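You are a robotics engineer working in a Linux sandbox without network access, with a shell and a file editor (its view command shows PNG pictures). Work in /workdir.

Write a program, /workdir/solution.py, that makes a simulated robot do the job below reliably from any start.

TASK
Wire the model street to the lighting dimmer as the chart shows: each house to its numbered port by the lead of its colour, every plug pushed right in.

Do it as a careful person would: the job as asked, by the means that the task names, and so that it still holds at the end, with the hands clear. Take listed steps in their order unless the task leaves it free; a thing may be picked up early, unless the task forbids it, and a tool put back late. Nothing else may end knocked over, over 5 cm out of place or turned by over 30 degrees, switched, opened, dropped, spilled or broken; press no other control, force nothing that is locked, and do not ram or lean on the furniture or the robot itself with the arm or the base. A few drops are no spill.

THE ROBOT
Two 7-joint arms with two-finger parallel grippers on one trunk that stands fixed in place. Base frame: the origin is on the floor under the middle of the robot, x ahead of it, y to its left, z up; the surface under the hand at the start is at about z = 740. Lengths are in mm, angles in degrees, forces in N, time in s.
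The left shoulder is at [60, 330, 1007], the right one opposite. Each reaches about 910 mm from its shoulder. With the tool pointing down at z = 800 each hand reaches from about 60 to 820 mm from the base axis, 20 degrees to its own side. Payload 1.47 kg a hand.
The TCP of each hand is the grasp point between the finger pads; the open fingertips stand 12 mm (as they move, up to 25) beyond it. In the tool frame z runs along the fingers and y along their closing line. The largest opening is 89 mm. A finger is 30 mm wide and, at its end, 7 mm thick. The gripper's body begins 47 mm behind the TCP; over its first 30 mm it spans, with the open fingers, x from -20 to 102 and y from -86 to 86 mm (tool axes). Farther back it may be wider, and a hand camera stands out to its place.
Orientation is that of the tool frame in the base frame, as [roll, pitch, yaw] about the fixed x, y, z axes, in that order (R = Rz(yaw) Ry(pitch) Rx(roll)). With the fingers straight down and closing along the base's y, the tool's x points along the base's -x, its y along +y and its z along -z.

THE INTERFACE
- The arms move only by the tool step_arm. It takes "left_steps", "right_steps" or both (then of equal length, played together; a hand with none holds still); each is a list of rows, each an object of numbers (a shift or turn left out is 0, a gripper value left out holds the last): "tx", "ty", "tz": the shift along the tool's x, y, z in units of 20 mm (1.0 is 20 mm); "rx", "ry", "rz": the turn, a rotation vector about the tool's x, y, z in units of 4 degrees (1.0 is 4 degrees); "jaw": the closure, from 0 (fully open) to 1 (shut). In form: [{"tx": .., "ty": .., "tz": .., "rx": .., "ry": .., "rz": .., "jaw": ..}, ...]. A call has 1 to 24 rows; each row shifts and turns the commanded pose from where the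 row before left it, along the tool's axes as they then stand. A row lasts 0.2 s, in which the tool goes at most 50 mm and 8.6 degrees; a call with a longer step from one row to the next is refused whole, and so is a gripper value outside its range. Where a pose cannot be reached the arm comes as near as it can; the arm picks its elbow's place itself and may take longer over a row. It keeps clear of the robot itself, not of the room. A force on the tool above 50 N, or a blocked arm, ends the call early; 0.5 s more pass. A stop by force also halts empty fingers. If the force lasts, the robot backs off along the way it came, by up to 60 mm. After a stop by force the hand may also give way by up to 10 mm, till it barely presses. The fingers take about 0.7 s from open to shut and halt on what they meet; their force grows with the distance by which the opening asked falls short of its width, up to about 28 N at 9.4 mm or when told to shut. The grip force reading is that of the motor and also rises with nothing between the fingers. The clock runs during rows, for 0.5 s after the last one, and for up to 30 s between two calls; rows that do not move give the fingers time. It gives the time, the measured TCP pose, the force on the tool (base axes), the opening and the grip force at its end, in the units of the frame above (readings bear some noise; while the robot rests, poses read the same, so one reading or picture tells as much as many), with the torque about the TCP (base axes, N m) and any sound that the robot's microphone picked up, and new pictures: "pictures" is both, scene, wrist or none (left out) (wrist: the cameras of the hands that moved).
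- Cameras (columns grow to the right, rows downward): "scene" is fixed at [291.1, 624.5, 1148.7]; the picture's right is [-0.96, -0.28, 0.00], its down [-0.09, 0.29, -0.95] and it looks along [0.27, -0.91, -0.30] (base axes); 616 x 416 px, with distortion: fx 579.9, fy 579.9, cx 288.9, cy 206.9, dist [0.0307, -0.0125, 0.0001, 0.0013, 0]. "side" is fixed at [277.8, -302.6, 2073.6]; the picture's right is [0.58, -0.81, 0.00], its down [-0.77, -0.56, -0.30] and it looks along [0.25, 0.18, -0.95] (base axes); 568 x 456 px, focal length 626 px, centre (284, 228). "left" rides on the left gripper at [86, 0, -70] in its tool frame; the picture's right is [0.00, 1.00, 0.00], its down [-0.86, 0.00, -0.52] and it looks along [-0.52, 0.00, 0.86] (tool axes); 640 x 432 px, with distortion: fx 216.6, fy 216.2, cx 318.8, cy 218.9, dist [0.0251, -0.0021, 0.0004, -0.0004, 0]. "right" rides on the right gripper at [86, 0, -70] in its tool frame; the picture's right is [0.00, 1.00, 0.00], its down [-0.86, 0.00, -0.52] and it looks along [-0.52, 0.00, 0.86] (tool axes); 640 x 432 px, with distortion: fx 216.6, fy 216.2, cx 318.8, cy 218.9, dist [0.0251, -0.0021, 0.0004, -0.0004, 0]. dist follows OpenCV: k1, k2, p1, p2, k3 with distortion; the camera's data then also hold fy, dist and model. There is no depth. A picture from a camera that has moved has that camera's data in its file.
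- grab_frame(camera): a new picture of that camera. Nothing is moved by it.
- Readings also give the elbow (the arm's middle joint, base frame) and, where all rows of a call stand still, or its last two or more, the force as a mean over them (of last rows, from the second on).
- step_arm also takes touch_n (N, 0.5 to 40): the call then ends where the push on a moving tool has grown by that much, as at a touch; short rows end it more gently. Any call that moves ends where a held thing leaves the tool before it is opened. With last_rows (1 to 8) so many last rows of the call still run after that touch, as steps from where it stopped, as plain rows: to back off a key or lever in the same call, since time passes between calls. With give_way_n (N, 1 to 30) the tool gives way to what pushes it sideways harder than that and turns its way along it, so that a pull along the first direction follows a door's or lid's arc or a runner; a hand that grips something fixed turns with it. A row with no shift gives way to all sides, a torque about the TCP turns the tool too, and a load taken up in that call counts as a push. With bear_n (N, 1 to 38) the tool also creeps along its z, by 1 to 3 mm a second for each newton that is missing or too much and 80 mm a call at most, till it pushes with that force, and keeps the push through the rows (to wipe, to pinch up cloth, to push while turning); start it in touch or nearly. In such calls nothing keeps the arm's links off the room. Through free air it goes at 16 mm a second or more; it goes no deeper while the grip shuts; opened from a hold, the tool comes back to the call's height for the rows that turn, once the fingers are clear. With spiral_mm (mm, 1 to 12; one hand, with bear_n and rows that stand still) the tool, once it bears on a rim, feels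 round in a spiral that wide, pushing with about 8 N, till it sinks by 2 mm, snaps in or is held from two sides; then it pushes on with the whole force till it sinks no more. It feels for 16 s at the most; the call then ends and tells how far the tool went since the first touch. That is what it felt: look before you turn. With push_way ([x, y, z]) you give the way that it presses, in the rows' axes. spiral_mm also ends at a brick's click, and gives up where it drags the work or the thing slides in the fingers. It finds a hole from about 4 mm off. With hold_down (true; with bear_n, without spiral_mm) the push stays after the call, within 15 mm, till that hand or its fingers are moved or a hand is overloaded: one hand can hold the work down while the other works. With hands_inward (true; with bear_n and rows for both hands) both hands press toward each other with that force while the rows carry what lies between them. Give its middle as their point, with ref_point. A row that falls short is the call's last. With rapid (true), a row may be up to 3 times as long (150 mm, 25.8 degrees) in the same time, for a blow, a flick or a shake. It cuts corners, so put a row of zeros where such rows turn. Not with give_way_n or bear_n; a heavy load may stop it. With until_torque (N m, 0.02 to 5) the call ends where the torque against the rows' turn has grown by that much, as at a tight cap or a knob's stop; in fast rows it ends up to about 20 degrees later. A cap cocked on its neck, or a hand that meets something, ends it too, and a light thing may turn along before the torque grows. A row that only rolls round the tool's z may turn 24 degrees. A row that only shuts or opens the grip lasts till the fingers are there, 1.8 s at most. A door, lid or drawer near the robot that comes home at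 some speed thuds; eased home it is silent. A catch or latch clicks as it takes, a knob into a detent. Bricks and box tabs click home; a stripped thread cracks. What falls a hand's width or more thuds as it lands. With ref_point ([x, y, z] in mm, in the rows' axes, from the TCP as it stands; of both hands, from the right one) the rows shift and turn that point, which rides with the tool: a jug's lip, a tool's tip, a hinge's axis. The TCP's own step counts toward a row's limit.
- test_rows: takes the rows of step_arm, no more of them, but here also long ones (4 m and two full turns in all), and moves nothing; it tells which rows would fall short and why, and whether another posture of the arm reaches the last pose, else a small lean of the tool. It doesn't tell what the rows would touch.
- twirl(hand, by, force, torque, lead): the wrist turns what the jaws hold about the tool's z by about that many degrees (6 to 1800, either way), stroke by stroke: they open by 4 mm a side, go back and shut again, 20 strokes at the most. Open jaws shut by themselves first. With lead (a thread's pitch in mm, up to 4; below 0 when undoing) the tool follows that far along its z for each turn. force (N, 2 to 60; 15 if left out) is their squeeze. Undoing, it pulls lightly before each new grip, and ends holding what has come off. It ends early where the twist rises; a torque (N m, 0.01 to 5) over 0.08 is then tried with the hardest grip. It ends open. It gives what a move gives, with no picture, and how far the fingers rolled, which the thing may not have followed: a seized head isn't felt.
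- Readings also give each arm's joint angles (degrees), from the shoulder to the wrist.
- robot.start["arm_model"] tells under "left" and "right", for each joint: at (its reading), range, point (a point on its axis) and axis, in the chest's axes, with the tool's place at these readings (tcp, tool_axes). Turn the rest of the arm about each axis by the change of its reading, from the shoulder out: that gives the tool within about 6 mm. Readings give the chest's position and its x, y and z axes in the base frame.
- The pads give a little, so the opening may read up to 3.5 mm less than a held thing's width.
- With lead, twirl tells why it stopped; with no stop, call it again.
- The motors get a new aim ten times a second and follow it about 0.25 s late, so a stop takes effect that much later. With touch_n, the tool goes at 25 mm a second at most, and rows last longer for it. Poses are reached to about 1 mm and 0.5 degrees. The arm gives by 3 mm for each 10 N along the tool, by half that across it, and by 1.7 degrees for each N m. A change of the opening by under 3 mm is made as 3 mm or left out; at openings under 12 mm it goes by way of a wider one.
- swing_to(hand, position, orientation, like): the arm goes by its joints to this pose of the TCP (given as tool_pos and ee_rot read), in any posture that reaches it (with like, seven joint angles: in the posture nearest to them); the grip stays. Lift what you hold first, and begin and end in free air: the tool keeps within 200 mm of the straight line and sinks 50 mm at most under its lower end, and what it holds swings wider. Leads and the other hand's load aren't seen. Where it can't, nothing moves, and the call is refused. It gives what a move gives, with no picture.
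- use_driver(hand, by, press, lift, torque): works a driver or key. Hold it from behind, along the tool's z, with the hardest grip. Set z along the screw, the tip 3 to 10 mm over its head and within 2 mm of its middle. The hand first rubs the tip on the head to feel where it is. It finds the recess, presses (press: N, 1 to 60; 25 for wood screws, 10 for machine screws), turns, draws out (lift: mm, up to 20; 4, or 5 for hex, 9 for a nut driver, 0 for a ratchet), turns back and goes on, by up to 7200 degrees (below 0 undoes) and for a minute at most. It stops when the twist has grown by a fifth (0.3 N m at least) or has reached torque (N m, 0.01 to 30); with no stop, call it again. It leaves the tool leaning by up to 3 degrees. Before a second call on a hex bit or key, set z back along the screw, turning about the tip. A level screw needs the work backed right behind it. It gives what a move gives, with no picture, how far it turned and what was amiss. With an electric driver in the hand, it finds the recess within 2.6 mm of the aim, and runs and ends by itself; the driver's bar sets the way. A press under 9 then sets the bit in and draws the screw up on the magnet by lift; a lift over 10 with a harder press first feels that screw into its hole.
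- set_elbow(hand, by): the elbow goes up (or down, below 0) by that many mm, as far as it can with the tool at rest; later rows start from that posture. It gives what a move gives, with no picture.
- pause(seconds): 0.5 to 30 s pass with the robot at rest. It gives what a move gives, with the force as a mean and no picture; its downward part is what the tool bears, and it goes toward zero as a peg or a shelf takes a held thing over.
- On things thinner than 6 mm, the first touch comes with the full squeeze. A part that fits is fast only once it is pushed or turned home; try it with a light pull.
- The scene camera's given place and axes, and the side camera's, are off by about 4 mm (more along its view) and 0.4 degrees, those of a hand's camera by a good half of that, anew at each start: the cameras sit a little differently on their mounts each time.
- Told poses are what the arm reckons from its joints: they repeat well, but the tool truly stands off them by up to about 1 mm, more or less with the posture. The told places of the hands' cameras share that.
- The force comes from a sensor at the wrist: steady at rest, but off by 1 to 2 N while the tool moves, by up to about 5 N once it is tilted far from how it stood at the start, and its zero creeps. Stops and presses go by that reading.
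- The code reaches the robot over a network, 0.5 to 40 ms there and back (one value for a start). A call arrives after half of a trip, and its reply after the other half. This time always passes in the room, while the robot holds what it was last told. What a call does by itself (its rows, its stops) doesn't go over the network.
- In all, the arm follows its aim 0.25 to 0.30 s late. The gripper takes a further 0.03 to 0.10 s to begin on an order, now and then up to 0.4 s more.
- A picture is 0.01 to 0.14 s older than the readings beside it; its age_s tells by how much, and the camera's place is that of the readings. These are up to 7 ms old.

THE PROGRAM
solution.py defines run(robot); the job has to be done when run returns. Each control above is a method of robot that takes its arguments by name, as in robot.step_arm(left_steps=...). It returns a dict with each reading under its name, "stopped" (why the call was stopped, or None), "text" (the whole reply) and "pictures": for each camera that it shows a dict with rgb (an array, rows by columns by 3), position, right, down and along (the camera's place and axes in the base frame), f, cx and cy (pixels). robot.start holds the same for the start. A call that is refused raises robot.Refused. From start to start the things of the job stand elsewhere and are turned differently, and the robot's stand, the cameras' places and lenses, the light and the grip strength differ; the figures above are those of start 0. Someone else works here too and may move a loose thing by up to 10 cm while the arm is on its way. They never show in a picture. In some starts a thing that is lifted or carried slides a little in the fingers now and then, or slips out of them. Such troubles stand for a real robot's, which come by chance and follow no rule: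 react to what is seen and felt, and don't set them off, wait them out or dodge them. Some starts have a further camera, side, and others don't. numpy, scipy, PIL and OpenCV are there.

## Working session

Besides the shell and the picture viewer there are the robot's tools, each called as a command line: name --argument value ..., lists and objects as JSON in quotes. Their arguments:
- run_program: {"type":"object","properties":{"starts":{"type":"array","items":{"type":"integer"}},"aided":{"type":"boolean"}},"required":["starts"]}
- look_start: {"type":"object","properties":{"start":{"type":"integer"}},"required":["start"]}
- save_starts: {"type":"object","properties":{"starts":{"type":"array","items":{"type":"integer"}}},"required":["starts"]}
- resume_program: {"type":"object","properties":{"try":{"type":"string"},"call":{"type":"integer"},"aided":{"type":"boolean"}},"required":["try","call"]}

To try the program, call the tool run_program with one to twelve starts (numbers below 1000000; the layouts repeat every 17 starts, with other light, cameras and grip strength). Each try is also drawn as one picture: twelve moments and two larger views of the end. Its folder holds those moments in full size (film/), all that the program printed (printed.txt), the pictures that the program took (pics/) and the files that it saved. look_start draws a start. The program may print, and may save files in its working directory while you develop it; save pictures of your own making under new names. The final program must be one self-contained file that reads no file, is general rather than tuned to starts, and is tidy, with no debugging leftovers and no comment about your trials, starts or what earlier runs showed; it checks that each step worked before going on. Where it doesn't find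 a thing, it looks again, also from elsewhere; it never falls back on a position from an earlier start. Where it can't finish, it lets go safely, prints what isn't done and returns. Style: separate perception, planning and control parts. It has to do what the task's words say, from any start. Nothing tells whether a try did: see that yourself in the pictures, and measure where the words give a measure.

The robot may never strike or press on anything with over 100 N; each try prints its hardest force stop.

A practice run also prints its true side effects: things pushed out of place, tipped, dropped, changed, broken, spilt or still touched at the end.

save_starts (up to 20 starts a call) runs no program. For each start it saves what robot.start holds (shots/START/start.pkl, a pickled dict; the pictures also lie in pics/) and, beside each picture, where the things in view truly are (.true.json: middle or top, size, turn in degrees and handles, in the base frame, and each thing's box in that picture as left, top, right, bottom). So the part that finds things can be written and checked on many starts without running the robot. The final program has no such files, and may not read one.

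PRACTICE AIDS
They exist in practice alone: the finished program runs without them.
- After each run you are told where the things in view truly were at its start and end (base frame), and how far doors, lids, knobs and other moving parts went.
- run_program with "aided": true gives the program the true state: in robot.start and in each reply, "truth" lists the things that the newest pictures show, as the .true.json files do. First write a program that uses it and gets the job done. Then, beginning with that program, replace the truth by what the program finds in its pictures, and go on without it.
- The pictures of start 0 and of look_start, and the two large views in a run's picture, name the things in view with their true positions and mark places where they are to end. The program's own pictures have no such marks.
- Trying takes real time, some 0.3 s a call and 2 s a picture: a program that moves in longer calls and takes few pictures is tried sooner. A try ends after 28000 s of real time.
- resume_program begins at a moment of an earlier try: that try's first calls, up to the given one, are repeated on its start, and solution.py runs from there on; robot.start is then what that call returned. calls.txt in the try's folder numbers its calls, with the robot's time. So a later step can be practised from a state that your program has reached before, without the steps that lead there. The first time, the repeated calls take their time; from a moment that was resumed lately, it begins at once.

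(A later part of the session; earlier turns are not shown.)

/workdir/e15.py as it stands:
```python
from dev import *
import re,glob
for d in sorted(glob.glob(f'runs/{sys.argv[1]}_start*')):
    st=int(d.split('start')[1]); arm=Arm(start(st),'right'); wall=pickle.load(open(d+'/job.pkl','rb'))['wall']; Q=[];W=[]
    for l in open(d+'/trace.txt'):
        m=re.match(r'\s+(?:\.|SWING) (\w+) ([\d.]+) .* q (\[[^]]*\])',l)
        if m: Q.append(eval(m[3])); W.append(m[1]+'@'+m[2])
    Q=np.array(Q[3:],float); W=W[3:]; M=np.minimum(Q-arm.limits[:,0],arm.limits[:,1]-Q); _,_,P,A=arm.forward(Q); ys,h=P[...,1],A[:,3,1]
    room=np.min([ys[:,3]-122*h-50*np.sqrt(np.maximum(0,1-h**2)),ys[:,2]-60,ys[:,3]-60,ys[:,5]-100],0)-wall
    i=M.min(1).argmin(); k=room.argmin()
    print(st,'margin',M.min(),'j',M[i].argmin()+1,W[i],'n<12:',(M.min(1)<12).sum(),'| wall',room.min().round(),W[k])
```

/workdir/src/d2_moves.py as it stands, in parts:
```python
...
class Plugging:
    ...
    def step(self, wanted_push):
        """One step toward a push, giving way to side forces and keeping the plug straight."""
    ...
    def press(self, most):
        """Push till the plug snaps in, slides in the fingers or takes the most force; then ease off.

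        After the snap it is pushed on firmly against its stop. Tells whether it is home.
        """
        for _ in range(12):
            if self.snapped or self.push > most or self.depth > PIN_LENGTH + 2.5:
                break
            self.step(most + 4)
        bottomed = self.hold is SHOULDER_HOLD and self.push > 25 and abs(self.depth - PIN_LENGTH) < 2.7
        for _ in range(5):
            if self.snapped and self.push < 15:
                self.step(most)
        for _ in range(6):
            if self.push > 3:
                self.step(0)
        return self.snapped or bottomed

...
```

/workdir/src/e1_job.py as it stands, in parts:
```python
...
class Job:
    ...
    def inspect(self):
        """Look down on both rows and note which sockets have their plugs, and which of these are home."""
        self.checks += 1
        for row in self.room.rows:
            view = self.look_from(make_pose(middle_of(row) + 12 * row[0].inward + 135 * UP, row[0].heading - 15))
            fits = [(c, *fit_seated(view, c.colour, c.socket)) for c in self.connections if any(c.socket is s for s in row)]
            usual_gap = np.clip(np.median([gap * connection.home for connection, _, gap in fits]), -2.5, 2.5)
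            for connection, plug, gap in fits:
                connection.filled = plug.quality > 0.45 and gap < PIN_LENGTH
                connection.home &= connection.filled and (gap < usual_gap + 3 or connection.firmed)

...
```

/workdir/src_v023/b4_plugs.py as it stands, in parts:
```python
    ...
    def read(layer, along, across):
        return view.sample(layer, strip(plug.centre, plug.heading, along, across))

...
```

View /workdir/v/a.png

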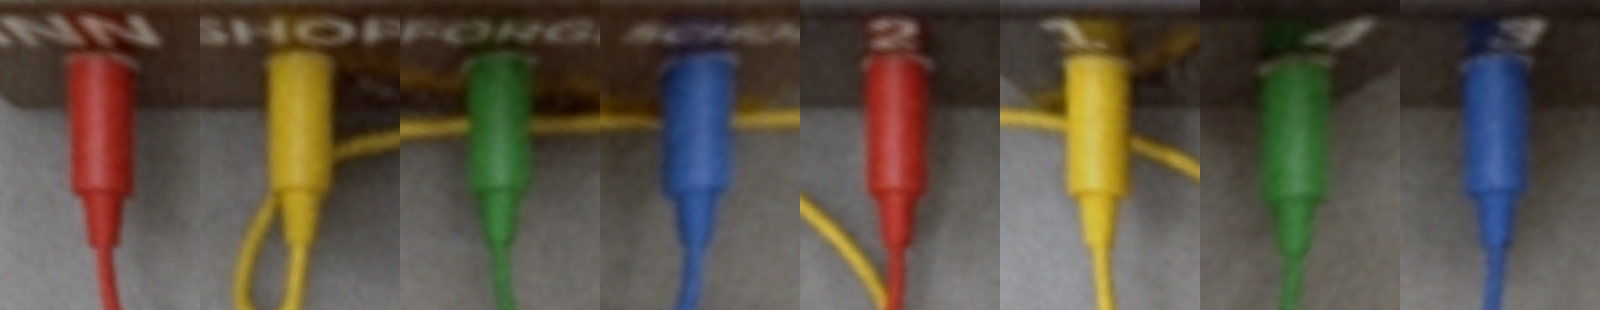

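```bash
cd /workdir && python3 - <<'P'
def sub(p,old,new):
    s=open(p).read(); assert s.count(old)==1,(p,old,s.count(old)); open(p,'w').write(s.replace(old,new))
sub('src/d2_moves.py','''        for _ in range(5):
            if self.snapped and self.push < 15:
                self.step(most)
''','''        firm, stop = np.clip(self.push + 9, 22, most), self.depth + 3.5
        for _ in range(6):
            if self.snapped and self.push < firm and self.depth < stop:
                self.step(firm + 5)
''')
sub('src/e1_job.py','gap < usual_gap + 3 or','gap < usual_gap + 2.2 or')
P
./mk.sh
```

```text
(no output)
```

run_program --starts '[55,61,62,67,69,70,74,77,78,79]'

```text
start 55: the program ran to its end; ended at 490 s after 230 calls; force stops 0; side effects: none; picture: runs/025_start55/film.png
truly, at the start (base frame, mm): red lead middle [462.0, 62.0, 742.0]; red jack plug middle [500.0, -61.0, 746.0], turned -173.0 degrees; red jack plug middle [455.0, -67.0, 746.0], turned -173.0 degrees; yellow lead middle [622.0, -421.0, 742.0]; yellow jack plug middle [544.0, -318.0, 746.0], turned 27.0 degrees; yellow jack plug middle [584.0, -298.0, 746.0], turned 27.0 degrees; green lead middle [535.0, -48.0, 742.0]; green jack plug middle [510.0, -158.0, 746.0], turned -178.0 degrees; green jack plug middle [465.0, -159.0, 746.0], turned -178.0 degrees; blue lead middle [477.0, -463.0, 742.0]; blue jack plug middle [440.0, -341.0, 746.0], turned 8.0 degrees; blue jack plug middle [485.0, -334.0, 746.0], turned 8.0 degrees; flat card box inner wall middle [573.0, 144.0, 741.0], turned to 0.0 degrees (shut 90.0, open 0.0); flat card box wall top middle [573.0, 171.0, 741.0], turned to -0.0 degrees (shut 90.0, open 0.0); flat card box front wall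 middle [573.0, 199.0, 741.0], turned to -0.0 degrees (shut 90.0, open 0.0); flat card box left front ear middle [467.0, 198.0, 741.0], turned to -0.0 degrees (shut 90.0, open 0.0)
truly, at the end (base frame, mm): red lead middle [560.0, -146.0, 770.0]; red jack plug middle [657.0, 16.0, 774.0], turned -90.0 degrees; red jack plug middle [657.0, -296.0, 774.0], turned -91.0 degrees; yellow lead middle [584.0, -169.0, 755.0]; yellow jack plug middle [657.0, -44.0, 774.0], turned -90.0 degrees; yellow jack plug middle [657.0, -246.0, 774.0], turned -90.0 degrees; green lead middle [572.0, -241.0, 761.0]; green jack plug middle [657.0, -396.0, 774.0], turned -90.0 degrees; green jack plug middle [657.0, -104.0, 774.0], turned -90.0 degrees; blue lead middle [562.0, -255.0, 754.0]; blue jack plug middle [657.0, -164.0, 774.0], turned -90.0 degrees; blue jack plug middle [657.0, -346.0, 774.0], turned -90.0 degrees; wiring chart middle [937.0, -136.0, 873.0], turned -95.0 degrees; flat card box left side middle [467.0, 300.0, 741.0], turned to -0.0 degrees (shut 90.0, open 0.0); flat card box left back ear middle [467.0, 401.0, 741.0], turned to -0.0 degrees (shut 90.0, open 0.0); flat card box left front ear middle [467.0, 198.0, 741.0], turned to 0.0 degrees (shut 90.0, open 0.0)
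truly, parts that move: flat card box inner wall turns from 90 (shut) to 0 (open) degrees: 0 at the start, 0 to 0 on the way, 0 at the end; flat card box wall top turns from 90 (shut) to 0 (open) degrees: -0 at the start, -0 to -0 on the way, 0 at the end; flat card box front wall turns from 90 (shut) to 0 (open) degrees: -0 at the start, -0 to -0 on the way, -0 at the end; flat card box left front ear turns from 90 (shut) to 0 (open) degrees: -0 at the start, -0 to -0 on the way, 0 at the end; flat card box left side turns from 90 (shut) to 0 (open) degrees: -0 at the start, -0 to -0 on the way, -0 at the end; flat card box left back ear turns from 90 (shut) to 0 (open) degrees: 0 at the start, 0 to 0 on the way, -0 at the end; flat card box left lid wing turns from 90 (shut) to 0 (open) degrees: 0 at the start, 0 to 0 on the way, 0 at the end; flat card box right front ear turns from 90 (shut) to 0 (open) degrees: -0 at the start, -0 to -0 on the way, -0 at the end

start 61: the program ran to its end; ended at 569 s after 259 calls; force stops 0; side effects: none; picture: runs/025_start61/film.png
truly, at the start (base frame, mm): red lead middle [433.0, 42.0, 742.0]; red jack plug middle [409.0, -84.0, 746.0], turned 159.0 degrees; red jack plug middle [366.0, -68.0, 746.0], turned 159.0 degrees; yellow lead middle [513.0, -287.0, 743.0]; yellow jack plug middle [509.0, -157.0, 746.0], turned -14.0 degrees; yellow jack plug middle [555.0, -166.0, 746.0], turned -6.0 degrees; green lead middle [529.0, 48.0, 742.0]; green jack plug middle [536.0, -83.0, 746.0], turned 163.0 degrees; green jack plug middle [493.0, -70.0, 746.0], turned 163.0 degrees; blue lead middle [505.0, -355.0, 743.0]; blue jack plug middle [470.0, -233.0, 746.0], turned 6.0 degrees; blue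 jack plug middle [515.0, -225.0, 746.0], turned -2.0 degrees; flat card box inner wall middle [473.0, 194.0, 741.0], turned to 0.0 degrees (shut 90.0, open 0.0); flat card box wall top middle [473.0, 221.0, 741.0], turned to -0.0 degrees (shut 90.0, open 0.0); flat card box left front ear middle [367.0, 248.0, 741.0], turned to -0.0 degrees (shut 90.0, open 0.0); flat card box front wall middle [473.0, 249.0, 741.0], turned to -0.0 degrees (shut 90.0, open 0.0)
truly, at the end (base frame, mm): red lead middle [463.0, -92.0, 755.0]; red jack plug middle [557.0, 66.0, 774.0], turned -90.0 degrees; red jack plug middle [557.0, -246.0, 774.0], turned -90.0 degrees; yellow lead middle [533.0, -152.0, 777.0]; yellow jack plug middle [557.0, 6.0, 774.0], turned -90.0 degrees; yellow jack plug middle [557.0, -196.0, 774.0], turned 89.0 degrees; green lead middle [454.0, -200.0, 754.0]; green jack plug middle [557.0, -54.0, 774.0], turned -90.0 degrees; green jack plug middle [557.0, -346.0, 774.0], turned -90.0 degrees; blue lead middle [455.0, -209.0, 751.0]; blue jack plug middle [557.0, -114.0, 774.0], turned -90.0 degrees; blue jack plug middle [557.0, -296.0, 774.0], turned -90.0 degrees; flat card box left side middle [367.0, 350.0, 741.0], turned to -0.0 degrees (shut 90.0, open 0.0); wiring chart middle [757.0, -73.0, 873.0], turned -89.0 degrees; flat card box left front ear middle [367.0, 248.0, 741.0], turned to 0.0 degrees (shut 90.0, open 0.0); flat card box left back ear middle [367.0, 451.0, 741.0], turned to -0.0 degrees (shut 90.0, open 0.0)
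truly, parts that move: flat card box inner wall turns from 90 (shut) to 0 (open) degrees: 0 at the start, 0 to 0 on the way, 0 at the end; flat card box wall top turns from 90 (shut) to 0 (open) degrees: -0 at the start, -0 to -0 on the way, 0 at the end; flat card box left front ear turns from 90 (shut) to 0 (open) degrees: -0 at the start, -0 to -0 on the way, 0 at the end; flat card box front wall turns from 90 (shut) to 0 (open) degrees: -0 at the start, -0 to -0 on the way, -0 at the end; flat card box left side turns from 90 (shut) to 0 (open) degrees: -0 at the start, -0 to -0 on the way, -0 at the end; flat card box left back ear turns from 90 (shut) to 0 (open) degrees: 0 at the start, 0 to 0 on the way, -0 at the end; flat card box right front ear turns from 90 (shut) to 0 (open) degrees: -0 at the start, -0 to -0 on the way, 0 at the end

start 62: the program ran to its end; ended at 489 s after 245 calls; force stops 0; side effects: none; picture: runs/025_start62/film.png
truly, at the start (base frame, mm): red lead middle [340.0, 61.0, 742.0]; red jack plug middle [366.0, -65.0, 746.0], turned -178.0 degrees; red jack plug middle [321.0, -66.0, 746.0], turned -178.0 degrees; yellow lead middle [492.0, -350.0, 742.0]; yellow jack plug middle [494.0, -221.0, 746.0], turned -11.0 degrees; yellow jack plug middle [538.0, -229.0, 746.0], turned -11.0 degrees; green lead middle [464.0, 0.0, 742.0]; green jack plug middle [465.0, -130.0, 746.0], turned 170.0 degrees; green jack plug middle [420.0, -122.0, 746.0], turned 170.0 degrees; blue lead middle [351.0, -299.0, 742.0]; blue jack plug middle [338.0, -170.0, 746.0], turned -5.0 degrees; blue jack plug middle [383.0, -174.0, 746.0], turned -5.0 degrees; flat card box inner wall middle [473.0, 194.0, 741.0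], turned to 0.0 degrees (shut 90.0, open 0.0); flat card box wall top middle [473.0, 221.0, 741.0], turned to -0.0 degrees (shut 90.0, open 0.0); flat card box front wall middle [473.0, 249.0, 741.0], turned to -0.0 degrees (shut 90.0, open 0.0); flat card box right front ear middle [579.0, 248.0, 741.0], turned to -0.0 degrees (shut 90.0, open 0.0)
truly, at the end (base frame, mm): red lead middle [461.0, -90.0, 755.0]; red jack plug middle [557.0, 66.0, 774.0], turned -90.0 degrees; red jack plug middle [557.0, -246.0, 774.0], turned -90.0 degrees; yellow lead middle [524.0, -76.0, 750.0]; yellow jack plug middle [557.0, -196.0, 774.0], turned -90.0 degrees; yellow jack plug middle [557.0, 6.0, 774.0], turned -90.0 degrees; green lead middle [487.0, -201.0, 757.0]; green jack plug middle [557.0, -346.0, 774.0], turned -90.0 degrees; green jack plug middle [557.0, -54.0, 774.0], turned -90.0 degrees; blue lead middle [489.0, -238.0, 767.0]; blue jack plug middle [557.0, -296.0, 774.0], turned -90.0 degrees; blue jack plug middle [557.0, -114.0, 774.0], turned -90.0 degrees; flat card box left side middle [367.0, 350.0, 741.0], turned to -0.0 degrees (shut 90.0, open 0.0); flat card box left front ear middle [367.0, 248.0, 741.0], turned to -0.0 degrees (shut 90.0, open 0.0); wiring chart middle [831.0, -126.0, 873.0], turned -89.0 degrees; flat card box left back ear middle [367.0, 451.0, 741.0], turned to 0.0 degrees (shut 90.0, open 0.0)
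truly, parts that move: flat card box inner wall turns from 90 (shut) to 0 (open) degrees: 0 at the start, 0 to 0 on the way, 0 at the end; flat card box wall top turns from 90 (shut) to 0 (open) degrees: -0 at the start, -0 to -0 on the way, -0 at the end; flat card box front wall turns from 90 (shut) to 0 (open) degrees: -0 at the start, -0 to -0 on the way, -0 at the end; flat card box right front ear turns from 90 (shut) to 0 (open) degrees: -0 at the start, -0 to -0 on the way, -0 at the end; flat card box left side turns from 90 (shut) to 0 (open) degrees: -0 at the start, -0 to -0 on the way, -0 at the end; flat card box left front ear turns from 90 (shut) to 0 (open) degrees: -0 at the start, -0 to -0 on the way, -0 at the end; flat card box left back ear turns from 90 (shut) to 0 (open) degrees: 0 at the start, 0 to 0 on the way, 0 at the end

start 67: the program ran to its end; ended at 576 s after 266 calls; force stops 0; side effects: none; picture: runs/025_start67/film.png
truly, at the start (base frame, mm): red lead middle [479.0, 125.0, 742.0]; red jack plug middle [523.0, 1.0, 746.0], turned 171.0 degrees; red jack plug middle [478.0, 8.0, 746.0], turned 171.0 degrees; yellow lead middle [548.0, -359.0, 742.0]; yellow jack plug middle [572.0, -228.0, 746.0], turned -38.0 degrees; yellow jack plug middle [607.0, -255.0, 746.0], turned -38.0 degrees; green lead middle [604.0, 79.0, 742.0]; green jack plug middle [610.0, -53.0, 746.0], turned 150.0 degrees; green jack plug middle [571.0, -30.0, 746.0], turned 150.0 degrees; blue lead middle [473.0, -440.0, 743.0]; blue jack plug middle [446.0, -335.0, 746.0], turned 13.0 degrees; blue jack plug middle [490.0, -325.0, 746.0], turned 13.0 degrees; flat card box inner wall middle [573.0, 194.0, 741.0], turned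 to 0.0 degrees (shut 90.0, open 0.0); flat card box left front ear middle [467.0, 248.0, 741.0], turned to -0.0 degrees (shut 90.0, open 0.0); flat card box wall top middle [573.0, 221.0, 741.0], turned to 0.0 degrees (shut 90.0, open 0.0); flat card box front wall middle [573.0, 249.0, 741.0], turned to -0.0 degrees (shut 90.0, open 0.0)
truly, at the end (base frame, mm): red lead middle [562.0, -94.0, 756.0]; red jack plug middle [657.0, 66.0, 774.0], turned -90.0 degrees; red jack plug middle [657.0, -246.0, 774.0], turned -90.0 degrees; yellow lead middle [566.0, -106.0, 760.0]; yellow jack plug middle [657.0, 6.0, 774.0], turned -90.0 degrees; yellow jack plug middle [657.0, -196.0, 774.0], turned -90.0 degrees; green lead middle [560.0, -193.0, 749.0]; green jack plug middle [657.0, -54.0, 774.0], turned -90.0 degrees; green jack plug middle [657.0, -346.0, 774.0], turned -90.0 degrees; blue lead middle [568.0, -220.0, 755.0]; blue jack plug middle [657.0, -114.0, 774.0], turned -91.0 degrees; blue jack plug middle [657.0, -296.0, 774.0], turned -90.0 degrees; wiring chart middle [923.0, -163.0, 873.0], turned -73.0 degrees; flat card box left side middle [467.0, 350.0, 741.0], turned to -0.0 degrees (shut 90.0, open 0.0); flat card box left front ear middle [467.0, 248.0, 741.0], turned to 0.0 degrees (shut 90.0, open 0.0); flat card box left back ear middle [467.0, 451.0, 741.0], turned to -0.0 degrees (shut 90.0, open 0.0)
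truly, parts that move: flat card box inner wall turns from 90 (shut) to 0 (open) degrees: 0 at the start, 0 to 0 on the way, 0 at the end; flat card box left front ear turns from 90 (shut) to 0 (open) degrees: -0 at the start, -0 to -0 on the way, 0 at the end; flat card box wall top turns from 90 (shut) to 0 (open) degrees: 0 at the start, 0 to 0 on the way, 0 at the end; flat card box front wall turns from 90 (shut) to 0 (open) degrees: -0 at the start, -0 to -0 on the way, -0 at the end; flat card box left side turns from 90 (shut) to 0 (open) degrees: -0 at the start, -0 to -0 on the way, -0 at the end; flat card box left back ear turns from 90 (shut) to 0 (open) degrees: 0 at the start, 0 to 0 on the way, -0 at the end; flat card box right front ear turns from 90 (shut) to 0 (open) degrees: -0 at the start, -0 to -0 on the way, 0 at the end

start 69: the program ran to its end; ended at 517 s after 255 calls; force stops 0; side effects: none; picture: runs/025_start69/film.png
truly, at the start (base frame, mm): red lead middle [409.0, 61.0, 742.0]; red jack plug middle [443.0, -64.0, 746.0], turned -175.0 degrees; red jack plug middle [398.0, -68.0, 746.0], turned -175.0 degrees; yellow lead middle [594.0, -299.0, 743.0]; yellow jack plug middle [564.0, -192.0, 746.0], turned 35.0 degrees; yellow jack plug middle [600.0, -167.0, 746.0], turned 34.0 degrees; green lead middle [569.0, 43.0, 742.0]; green jack plug middle [553.0, -89.0, 746.0], turned 151.0 degrees; green jack plug middle [514.0, -67.0, 746.0], turned 151.0 degrees; blue lead middle [476.0, -364.0, 742.0]; blue jack plug middle [424.0, -246.0, 746.0], turned 13.0 degrees; blue jack plug middle [468.0, -235.0, 746.0], turned 13.0 degrees; flat card box inner wall middle [523.0, 194.0, 741.0], turned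 to 0.0 degrees (shut 90.0, open 0.0); flat card box wall top middle [523.0, 221.0, 741.0], turned to -0.0 degrees (shut 90.0, open 0.0); flat card box left front ear middle [417.0, 248.0, 741.0], turned to -0.0 degrees (shut 90.0, open 0.0); flat card box front wall middle [523.0, 249.0, 741.0], turned to -0.0 degrees (shut 90.0, open 0.0)
truly, at the end (base frame, mm): red lead middle [511.0, -88.0, 755.0]; red jack plug middle [607.0, 66.0, 774.0], turned -90.0 degrees; red jack plug middle [607.0, -246.0, 774.0], turned -90.0 degrees; yellow lead middle [586.0, -96.0, 761.0]; yellow jack plug middle [607.0, -196.0, 774.0], turned -90.0 degrees; yellow jack plug middle [607.0, 6.0, 774.0], turned -90.0 degrees; green lead middle [511.0, -193.0, 755.0]; green jack plug middle [607.0, -54.0, 774.0], turned -90.0 degrees; green jack plug middle [607.0, -346.0, 774.0], turned -90.0 degrees; blue lead middle [543.0, -224.0, 765.0]; blue jack plug middle [607.0, -114.0, 774.0], turned -90.0 degrees; blue jack plug middle [607.0, -296.0, 774.0], turned -90.0 degrees; wiring chart middle [860.0, -168.0, 873.0], turned -96.0 degrees; flat card box left side middle [417.0, 350.0, 741.0], turned to -0.0 degrees (shut 90.0, open 0.0); flat card box left front ear middle [417.0, 248.0, 741.0], turned to -0.0 degrees (shut 90.0, open 0.0); flat card box left back ear middle [417.0, 451.0, 741.0], turned to 0.0 degrees (shut 90.0, open 0.0)
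truly, parts that move: flat card box inner wall turns from 90 (shut) to 0 (open) degrees: 0 at the start, 0 to 0 on the way, 0 at the end; flat card box wall top turns from 90 (shut) to 0 (open) degrees: -0 at the start, -0 to -0 on the way, -0 at the end; flat card box left front ear turns from 90 (shut) to 0 (open) degrees: -0 at the start, -0 to -0 on the way, -0 at the end; flat card box front wall turns from 90 (shut) to 0 (open) degrees: -0 at the start, -0 to -0 on the way, -0 at the end; flat card box left side turns from 90 (shut) to 0 (open) degrees: -0 at the start, -0 to -0 on the way, -0 at the end; flat card box left back ear turns from 90 (shut) to 0 (open) degrees: 0 at the start, 0 to 0 on the way, 0 at the end; flat card box right front ear turns from 90 (shut) to 0 (open) degrees: -0 at the start, -0 to -0 on the way, -0 at the end

start 70: the program ran to its end; ended at 632 s after 271 calls; force stops 0; side effects: none; picture: runs/025_start70/film.png
truly, at the start (base frame, mm): red lead middle [509.0, 64.0, 742.0]; red jack plug middle [498.0, -65.0, 746.0], turned 165.0 degrees; red jack plug middle [454.0, -53.0, 746.0], turned 165.0 degrees; yellow lead middle [622.0, -395.0, 742.0]; yellow jack plug middle [560.0, -290.0, 746.0], turned 33.0 degrees; yellow jack plug middle [597.0, -266.0, 746.0], turned 33.0 degrees; green lead middle [638.0, 110.0, 743.0]; green jack plug middle [647.0, -22.0, 746.0], turned 157.0 degrees; green jack plug middle [605.0, -4.0, 746.0], turned 157.0 degrees; blue lead middle [468.0, -421.0, 742.0]; blue jack plug middle [435.0, -296.0, 746.0], turned -9.0 degrees; blue jack plug middle [480.0, -303.0, 746.0], turned -9.0 degrees; flat card box inner wall middle [573.0, 194.0, 741.0], turned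 to -0.0 degrees (shut 90.0, open 0.0); flat card box left front ear middle [467.0, 248.0, 741.0], turned to -0.0 degrees (shut 90.0, open 0.0); flat card box wall top middle [573.0, 221.0, 741.0], turned to -0.0 degrees (shut 90.0, open 0.0); flat card box front wall middle [573.0, 249.0, 741.0], turned to -0.0 degrees (shut 90.0, open 0.0)
truly, at the end (base frame, mm): red lead middle [562.0, -92.0, 757.0]; red jack plug middle [657.0, 66.0, 774.0], turned -90.0 degrees; red jack plug middle [657.0, -246.0, 774.0], turned -90.0 degrees; yellow lead middle [573.0, -103.0, 754.0]; yellow jack plug middle [657.0, 6.0, 774.0], turned -90.0 degrees; yellow jack plug middle [657.0, -196.0, 774.0], turned -90.0 degrees; green lead middle [556.0, -202.0, 752.0]; green jack plug middle [657.0, -54.0, 774.0], turned -90.0 degrees; green jack plug middle [657.0, -346.0, 774.0], turned -90.0 degrees; blue lead middle [567.0, -219.0, 755.0]; blue jack plug middle [657.0, -114.0, 774.0], turned -90.0 degrees; blue jack plug middle [657.0, -296.0, 774.0], turned -90.0 degrees; wiring chart middle [957.0, -255.0, 873.0], turned -96.0 degrees; flat card box left side middle [467.0, 350.0, 741.0], turned to -0.0 degrees (shut 90.0, open 0.0); flat card box left front ear middle [467.0, 248.0, 741.0], turned to 0.0 degrees (shut 90.0, open 0.0); flat card box left back ear middle [467.0, 451.0, 741.0], turned to -0.0 degrees (shut 90.0, open 0.0)
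truly, parts that move: flat card box inner wall turns from 90 (shut) to 0 (open) degrees: -0 at the start, -0 to -0 on the way, 0 at the end; flat card box left front ear turns from 90 (shut) to 0 (open) degrees: -0 at the start, -0 to -0 on the way, 0 at the end; flat card box wall top turns from 90 (shut) to 0 (open) degrees: -0 at the start, -0 to -0 on the way, 0 at the end; flat card box front wall turns from 90 (shut) to 0 (open) degrees: -0 at the start, -0 to -0 on the way, -0 at the end; flat card box left side turns from 90 (shut) to 0 (open) degrees: -0 at the start, -0 to -0 on the way, -0 at the end; flat card box left back ear turns from 90 (shut) to 0 (open) degrees: 0 at the start, 0 to 0 on the way, -0 at the end; flat card box right front ear turns from 90 (shut) to 0 (open) degrees: -0 at the start, -0 to -0 on the way, 0 at the end

start 74: the program ran to its end; ended at 591 s after 278 calls; force stops 0; side effects: none; picture: runs/025_start74/film.png
truly, at the start (base frame, mm): red lead middle [363.0, 21.0, 740.0]; red jack plug middle [440.0, -82.0, 746.0], turned -153.0 degrees; red jack plug middle [399.0, -103.0, 746.0], turned -153.0 degrees; yellow lead middle [583.0, -408.0, 742.0]; yellow jack plug middle [526.0, -293.0, 746.0], turned 16.0 degrees; yellow jack plug middle [569.0, -280.0, 746.0], turned 16.0 degrees; green lead middle [589.0, 46.0, 742.0]; green jack plug middle [602.0, -87.0, 746.0], turned 157.0 degrees; green jack plug middle [560.0, -69.0, 746.0], turned 157.0 degrees; blue lead middle [418.0, -338.0, 742.0]; blue jack plug middle [383.0, -213.0, 746.0], turned 5.0 degrees; blue jack plug middle [428.0, -209.0, 746.0], turned 5.0 degrees; flat card box inner wall middle [523.0, 194.0, 741.0],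 turned to 0.0 degrees (shut 90.0, open 0.0); flat card box wall top middle [523.0, 221.0, 741.0], turned to -0.0 degrees (shut 90.0, open 0.0); flat card box left front ear middle [417.0, 248.0, 741.0], turned to -0.0 degrees (shut 90.0, open 0.0); flat card box front wall middle [523.0, 249.0, 741.0], turned to -0.0 degrees (shut 90.0, open 0.0)
truly, at the end (base frame, mm): red lead middle [540.0, -90.0, 757.0]; red jack plug middle [607.0, -246.0, 774.0], turned -90.0 degrees; red jack plug middle [607.0, 66.0, 774.0], turned -90.0 degrees; yellow lead middle [517.0, -96.0, 753.0]; yellow jack plug middle [607.0, 6.0, 774.0], turned -90.0 degrees; yellow jack plug middle [607.0, -196.0, 774.0], turned -90.0 degrees; green lead middle [561.0, -193.0, 760.0]; green jack plug middle [607.0, -346.0, 774.0], turned -90.0 degrees; green jack plug middle [607.0, -54.0, 774.0], turned -90.0 degrees; blue lead middle [556.0, -226.0, 762.0]; blue jack plug middle [607.0, -296.0, 774.0], turned -90.0 degrees; blue jack plug middle [607.0, -114.0, 774.0], turned -90.0 degrees; wiring chart middle [859.0, -150.0, 873.0], turned -96.0 degrees; flat card box left side middle [417.0, 350.0, 741.0], turned to -0.0 degrees (shut 90.0, open 0.0); flat card box left front ear middle [417.0, 248.0, 741.0], turned to -0.0 degrees (shut 90.0, open 0.0); flat card box left back ear middle [417.0, 451.0, 741.0], turned to 0.0 degrees (shut 90.0, open 0.0)
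truly, parts that move: flat card box inner wall turns from 90 (shut) to 0 (open) degrees: 0 at the start, 0 to 0 on the way, 0 at the end; flat card box wall top turns from 90 (shut) to 0 (open) degrees: -0 at the start, -0 to -0 on the way, -0 at the end; flat card box left front ear turns from 90 (shut) to 0 (open) degrees: -0 at the start, -0 to -0 on the way, -0 at the end; flat card box front wall turns from 90 (shut) to 0 (open) degrees: -0 at the start, -0 to -0 on the way, -0 at the end; flat card box left side turns from 90 (shut) to 0 (open) degrees: -0 at the start, -0 to -0 on the way, -0 at the end; flat card box left back ear turns from 90 (shut) to 0 (open) degrees: 0 at the start, 0 to 0 on the way, 0 at the end; flat card box right front ear turns from 90 (shut) to 0 (open) degrees: -0 at the start, -0 to -0 on the way, -0 at the end
Trying again: the fingers landed on something.

start 77: the program ran to its end; ended at 619 s after 274 calls; force stops 0; side effects: none; picture: runs/025_start77/film.png
truly, at the start (base frame, mm): red lead middle [548.0, 8.0, 743.0]; red jack plug middle [499.0, -112.0, 746.0], turned 146.0 degrees; red jack plug middle [459.0, -86.0, 746.0], turned 149.0 degrees; yellow lead middle [556.0, -400.0, 743.0]; yellow jack plug middle [554.0, -272.0, 746.0], turned -4.0 degrees; yellow jack plug middle [599.0, -277.0, 746.0], turned -10.0 degrees; green lead middle [571.0, -44.0, 743.0]; green jack plug middle [627.0, -165.0, 746.0], turned -167.0 degrees; green jack plug middle [579.0, -168.0, 746.0], turned -162.0 degrees; blue lead middle [501.0, -339.0, 742.0]; blue jack plug middle [464.0, -215.0, 746.0], turned 7.0 degrees; blue jack plug middle [509.0, -210.0, 746.0], turned 5.0 degrees; flat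 card box inner wall middle [573.0, 194.0, 741.0], turned to 0.0 degrees (shut 90.0, open 0.0); flat card box wall top middle [573.0, 221.0, 741.0], turned to -0.0 degrees (shut 90.0, open 0.0); flat card box left front ear middle [467.0, 248.0, 741.0], turned to -0.0 degrees (shut 90.0, open 0.0); flat card box front wall middle [573.0, 249.0, 741.0], turned to -0.0 degrees (shut 90.0, open 0.0)
truly, at the end (base frame, mm): red lead middle [603.0, -82.0, 765.0]; red jack plug middle [657.0, 66.0, 774.0], turned -89.0 degrees; red jack plug middle [657.0, -246.0, 774.0], turned -91.0 degrees; yellow lead middle [576.0, -97.0, 755.0]; yellow jack plug middle [657.0, 6.0, 774.0], turned -90.0 degrees; yellow jack plug middle [657.0, -196.0, 774.0], turned -90.0 degrees; green lead middle [557.0, -189.0, 755.0]; green jack plug middle [657.0, -54.0, 774.0], turned -90.0 degrees; green jack plug middle [657.0, -346.0, 774.0], turned -90.0 degrees; blue lead middle [567.0, -199.0, 765.0]; blue jack plug middle [657.0, -296.0, 774.0], turned -90.0 degrees; blue jack plug middle [657.0, -114.0, 774.0], turned -90.0 degrees; wiring chart middle [921.0, -228.0, 873.0], turned -99.0 degrees; flat card box left side middle [467.0, 350.0, 741.0], turned to -0.0 degrees (shut 90.0, open 0.0); flat card box left front ear middle [467.0, 248.0, 741.0], turned to -0.0 degrees (shut 90.0, open 0.0); flat card box left back ear middle [467.0, 451.0, 741.0], turned to 0.0 degrees (shut 90.0, open 0.0)
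truly, parts that move: flat card box inner wall turns from 90 (shut) to 0 (open) degrees: 0 at the start, 0 to 0 on the way, 0 at the end; flat card box wall top turns from 90 (shut) to 0 (open) degrees: -0 at the start, -0 to -0 on the way, -0 at the end; flat card box left front ear turns from 90 (shut) to 0 (open) degrees: -0 at the start, -0 to -0 on the way, -0 at the end; flat card box front wall turns from 90 (shut) to 0 (open) degrees: -0 at the start, -0 to -0 on the way, -0 at the end; flat card box left side turns from 90 (shut) to 0 (open) degrees: -0 at the start, -0 to -0 on the way, -0 at the end; flat card box left back ear turns from 90 (shut) to 0 (open) degrees: 0 at the start, 0 to 0 on the way, 0 at the end; flat card box right front ear turns from 90 (shut) to 0 (open) degrees: -0 at the start, -0 to -0 on the way, -0 at the end
Trying again: the fingers landed on something.

start 78: the program ran to its end; ended at 667 s after 309 calls; force stops 0; side effects: none; picture: runs/025_start78/film.png
truly, at the start (base frame, mm): red lead middle [433.0, 42.0, 742.0]; red jack plug middle [409.0, -84.0, 746.0], turned 159.0 degrees; red jack plug middle [366.0, -68.0, 746.0], turned 159.0 degrees; yellow lead middle [513.0, -287.0, 743.0]; yellow jack plug middle [509.0, -157.0, 746.0], turned -14.0 degrees; yellow jack plug middle [555.0, -166.0, 746.0], turned -6.0 degrees; green lead middle [529.0, 48.0, 742.0]; green jack plug middle [536.0, -83.0, 746.0], turned 163.0 degrees; green jack plug middle [493.0, -70.0, 746.0], turned 163.0 degrees; blue lead middle [505.0, -355.0, 743.0]; blue jack plug middle [470.0, -233.0, 746.0], turned 6.0 degrees; blue jack plug middle [515.0, -225.0, 746.0], turned -2.0 degrees; flat card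 box inner wall middle [473.0, 194.0, 741.0], turned to 0.0 degrees (shut 90.0, open 0.0); wiring chart middle [757.0, -73.0, 873.0], turned -89.0 degrees; flat card box wall top middle [473.0, 221.0, 741.0], turned to -0.0 degrees (shut 90.0, open 0.0); flat card box front wall middle [473.0, 249.0, 741.0], turned to -0.0 degrees (shut 90.0, open 0.0)
truly, at the end (base frame, mm): red lead middle [463.0, -91.0, 757.0]; red jack plug middle [557.0, 66.0, 774.0], turned -90.0 degrees; red jack plug middle [557.0, -246.0, 774.0], turned -90.0 degrees; yellow lead middle [541.0, -121.0, 752.0]; yellow jack plug middle [557.0, -196.0, 774.0], turned -90.0 degrees; yellow jack plug middle [557.0, 6.0, 774.0], turned -89.0 degrees; green lead middle [515.0, -153.0, 770.0]; green jack plug middle [557.0, -54.0, 774.0], turned -91.0 degrees; green jack plug middle [557.0, -346.0, 774.0], turned -91.0 degrees; blue lead middle [462.0, -237.0, 762.0]; blue jack plug middle [557.0, -114.0, 774.0], turned -90.0 degrees; blue jack plug middle [557.0, -296.0, 774.0], turned -89.0 degrees; wiring chart middle [757.0, -73.0, 873.0], turned -89.0 degrees; flat card box left side middle [367.0, 350.0, 741.0], turned to -0.0 degrees (shut 90.0, open 0.0); flat card box left front ear middle [367.0, 248.0, 741.0], turned to 0.0 degrees (shut 90.0, open 0.0); flat card box left back ear middle [367.0, 451.0, 741.0], turned to -0.0 degrees (shut 90.0, open 0.0)
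truly, parts that move: flat card box inner wall turns from 90 (shut) to 0 (open) degrees: 0 at the start, 0 to 0 on the way, 0 at the end; flat card box wall top turns from 90 (shut) to 0 (open) degrees: -0 at the start, -0 to -0 on the way, 0 at the end; flat card box front wall turns from 90 (shut) to 0 (open) degrees: -0 at the start, -0 to -0 on the way, -0 at the end; flat card box left side turns from 90 (shut) to 0 (open) degrees: -0 at the start, -0 to -0 on the way, -0 at the end; flat card box left front ear turns from 90 (shut) to 0 (open) degrees: -0 at the start, -0 to -0 on the way, 0 at the end; flat card box left back ear turns from 90 (shut) to 0 (open) degrees: 0 at the start, 0 to 0 on the way, -0 at the end; flat card box right front ear turns from 90 (shut) to 0 (open) degrees: -0 at the start, -0 to -0 on the way, 0 at the end
Trying again: there is no room to grasp the blue plug.

start 79: the program ran to its end; ended at 525 s after 251 calls; force stops 0; side effects: none; picture: runs/025_start79/film.png
truly, at the start (base frame, mm): red lead middle [340.0, 61.0, 742.0]; red jack plug middle [366.0, -65.0, 746.0], turned -178.0 degrees; red jack plug middle [321.0, -66.0, 746.0], turned -178.0 degrees; yellow lead middle [492.0, -350.0, 742.0]; yellow jack plug middle [494.0, -221.0, 746.0], turned -11.0 degrees; yellow jack plug middle [538.0, -229.0, 746.0], turned -11.0 degrees; green lead middle [464.0, 0.0, 742.0]; green jack plug middle [465.0, -130.0, 746.0], turned 170.0 degrees; green jack plug middle [420.0, -122.0, 746.0], turned 170.0 degrees; blue lead middle [351.0, -299.0, 742.0]; blue jack plug middle [338.0, -170.0, 746.0], turned -5.0 degrees; blue jack plug middle [383.0, -174.0, 746.0], turned -5.0 degrees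; flat card box inner wall middle [473.0, 194.0, 741.0], turned to 0.0 degrees (shut 90.0, open 0.0); flat card box wall top middle [473.0, 221.0, 741.0], turned to -0.0 degrees (shut 90.0, open 0.0); flat card box left front ear middle [367.0, 248.0, 741.0], turned to -0.0 degrees (shut 90.0, open 0.0); flat card box front wall middle [473.0, 249.0, 741.0], turned to -0.0 degrees (shut 90.0, open 0.0)
truly, at the end (base frame, mm): red lead middle [461.0, -93.0, 753.0]; red jack plug middle [557.0, 66.0, 774.0], turned -90.0 degrees; red jack plug middle [557.0, -246.0, 774.0], turned -90.0 degrees; yellow lead middle [524.0, -75.0, 750.0]; yellow jack plug middle [557.0, -196.0, 774.0], turned -90.0 degrees; yellow jack plug middle [557.0, 6.0, 774.0], turned -90.0 degrees; green lead middle [489.0, -200.0, 761.0]; green jack plug middle [557.0, -346.0, 774.0], turned -90.0 degrees; green jack plug middle [557.0, -54.0, 774.0], turned -90.0 degrees; blue lead middle [487.0, -239.0, 768.0]; blue jack plug middle [557.0, -296.0, 774.0], turned -90.0 degrees; blue jack plug middle [557.0, -114.0, 774.0], turned -90.0 degrees; flat card box left side middle [367.0, 350.0, 741.0], turned to -0.0 degrees (shut 90.0, open 0.0); flat card box left front ear middle [367.0, 248.0, 741.0], turned to -0.0 degrees (shut 90.0, open 0.0); wiring chart middle [831.0, -126.0, 873.0], turned -89.0 degrees; flat card box left back ear middle [367.0, 451.0, 741.0], turned to 0.0 degrees (shut 90.0, open 0.0)
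truly, parts that move: flat card box inner wall turns from 90 (shut) to 0 (open) degrees: 0 at the start, 0 to 0 on the way, 0 at the end; flat card box wall top turns from 90 (shut) to 0 (open) degrees: -0 at the start, -0 to -0 on the way, -0 at the end; flat card box left front ear turns from 90 (shut) to 0 (open) degrees: -0 at the start, -0 to -0 on the way, -0 at the end; flat card box front wall turns from 90 (shut) to 0 (open) degrees: -0 at the start, -0 to -0 on the way, -0 at the end; flat card box left side turns from 90 (shut) to 0 (open) degrees: -0 at the start, -0 to -0 on the way, -0 at the end; flat card box left back ear turns from 90 (shut) to 0 (open) degrees: 0 at the start, 0 to 0 on the way, 0 at the end; flat card box right front ear turns from 90 (shut) to 0 (open) degrees: -0 at the start, -0 to -0 on the way, -0 at the end
```

```bash
cd /workdir; cp -r src src_v025; python3 sm.py 025; python3 e15.py 025
```

```text
025_start55 489.7 ^ | y spiral >-248 ^ | y t290 >-46 ^ | b >-348 ^ | b t266 >-166 ^ | g >-106 ^ | g:L4 e-54 -24,18 ^ | g >-398 ^ | r >15 ^ | r >-298 
   gaps 0.3 0.7 2.1 1.4 0.2 -0.9 0.7 0.4 (1)
025_start61 568.7 ^ | g l20 >-54 ^ | g:L12 -6,-12 ^ | y:L26 left:slide -36,66 ^ | b spiral >-296 ^ | g spiral >-346 ^ | y t283 >6 ^ | y:L26 -78,42 ^ | y spiral >-196 ^ | b >-114 ^ | r >66 ^ | r spiral >-246 
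   gaps -0.8 -0.3 0.2 0.4 0.0 0.0(q0.78) 0.6 0.3 (1)
025_start62 488.7 ^ | y l-20 t281 spiral >5 ^ | y t219 >-197 ^ | g >-55 ^ | g:L7 e-40 -6,12 ^ | g >-346 ^ | b t274 >-115 ^ | b >-297 ^ | r >65 ^ | r >-247 
   gaps -0.3 -0.1(q0.73) 0.9 0.5 0.2 -0.7 1.0 0.7 (1)
025_start67 575.9 ^ | g short -12,-6 ^ | y >-196 ^ | y t340 >6 ^ | g:L12 6,-12 ^ | g spiral >-54 ^ | g:L12hi 12,-36 ^ ^ 6,-24 ^ | g >-345 ^ | r >66 ^ | r spiral >-245 ^ | b >-295 ^ | b t257 >-114 
   gaps 0.6 0.7 1.4 0.6 -1.3 -1.5 -0.8 -1.0 (1)
025_start69 517.2 ^ | y:L12 l-25 -36,30 ^ | y t234 >5 ^ | y >-196 ^ | g:L4 18,-12 ^ | g >-55 ^ | g spiral >-346 ^ | r >65 ^ | r spiral >-246 ^ | b t257 spiral >-115 ^ | b e-17 spiral >-296 
   gaps -0.7 -1.2(q0.75) 0.7 0.4 -0.1 -0.7 0.7 0.9 (1)
025_start70 631.7 ^ | g:L12 l20 -42,-36 ^ | g spiral >-55 ^ | g:L12 e-20 -24,-12 ^ | g:L7 -12,-6 ^ | g >-347 ^ | y >-197 ^ 12,12 ^ | y t266 spiral >5 ^ | r spiral >65 ^ | r >-247 ^ | b spiral >-297 ^ | b t282 >-115 
   gaps -0.8 -0.3 0.3 -0.3 0.0 -0.7 0.9 0.5 (1)
025_start74 591.3 ^ | y l-15 >-196 ^ ^ | g:L26 -42,-42 ^ | g >-346 ^ | g t326 >-54 ^ | y:L4 e-27 -18,18 ^ | y t333 >6 ^ | b t271 >-114 ^ | b t215 >-296 ^ | r >66 ^ | r e-22 !the fingers landed on something. ^ | r:L12 short -24,18 ^ | r >-246 
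   gaps -0.1 0.2 1.3 1.2 0.1 -1.2 0.4 0.5 (1)
025_start77 618.9 ^ | g l15 spiral >-54 ^ | g >-346 ^ | y >-196 ^ 6,12 ^ | y t292 spiral >6 ^ | b >-296 ^ !the fingers landed on something. ^ | b:L4 24,12 ^ | r >-246 ^ | r:L12 -6,-54 ^ | r >67 ^ | b e-17 t258 >-114 
   gaps -0.0 0.6 1.6 1.2 -0.0 -0.9 0.8 0.5 (1)
025_start78 666.9 ^ | g l20 spiral >-54 ^ | g:L12 -12,-6 ^ | y:L26 -36,66 ^ | y l-15 t274 >6 ^ | y spiral >-196 ^ | g spiral >-347 ^ | b t264 >-114 ^ | r >66 ^ | r spiral >-246 ^ !there is no room to grasp the blue plug. ^ DRAW ^ | b:L7 e-41 -12,-6 ^ | b >-297 
   gaps -1.6 -0.9 -0.3 -0.6 1.4 0.1(q0.66) 1.6 2.0 (2)
025_start79 525.0 ^ | y l-20 t281 spiral >9 ^ | y t215 spiral >-194 ^ | g >-51 ^ | g:L7 e-41 -6,12 ^ | g >-345 ^ | b t274 >-112 ^ | b spiral >-294 ^ | r spiral >70 ^ | r spiral >-244 
   gaps -0.2 0.3(q0.78) 1.2 1.2 0.1 -0.3(q0.78) 1.4 1.1 (1)
55 margin 10.0 j 7 travel@152.2 n<12: 1 | wall 30.0 travel@489.7
61 margin 9.0 j 7 go_up@453.0 n<12: 1 | wall 32.0 travel@568.7
62 margin 13.0 j 7 go_up@146.9 n<12: 0 | wall 30.0 go_above@439.8
67 margin 11.0 j 7 travel@32.2 n<12: 2 | wall 25.0 travel@295.1
69 margin 13.0 j 7 go_up@512.4 n<12: 0 | wall 23.0 go_above@463.3
70 margin 9.0 j 7 go_up@548.9 n<12: 3 | wall 33.0 go_up@628.4
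74 margin 11.0 j 7 go_above@256.5 n<12: 1 | wall 17.0 go_above@102.7
77 margin 11.0 j 7 travel@38.1 n<12: 2 | wall 30.0 go_above@312.9
78 margin 8.0 j 7 travel@540.5 n<12: 3 | wall 24.0 travel@543.6
79 margin 14.0 j 7 go_up@165.2 n<12: 0 | wall 29.0 go_above@475.3
```

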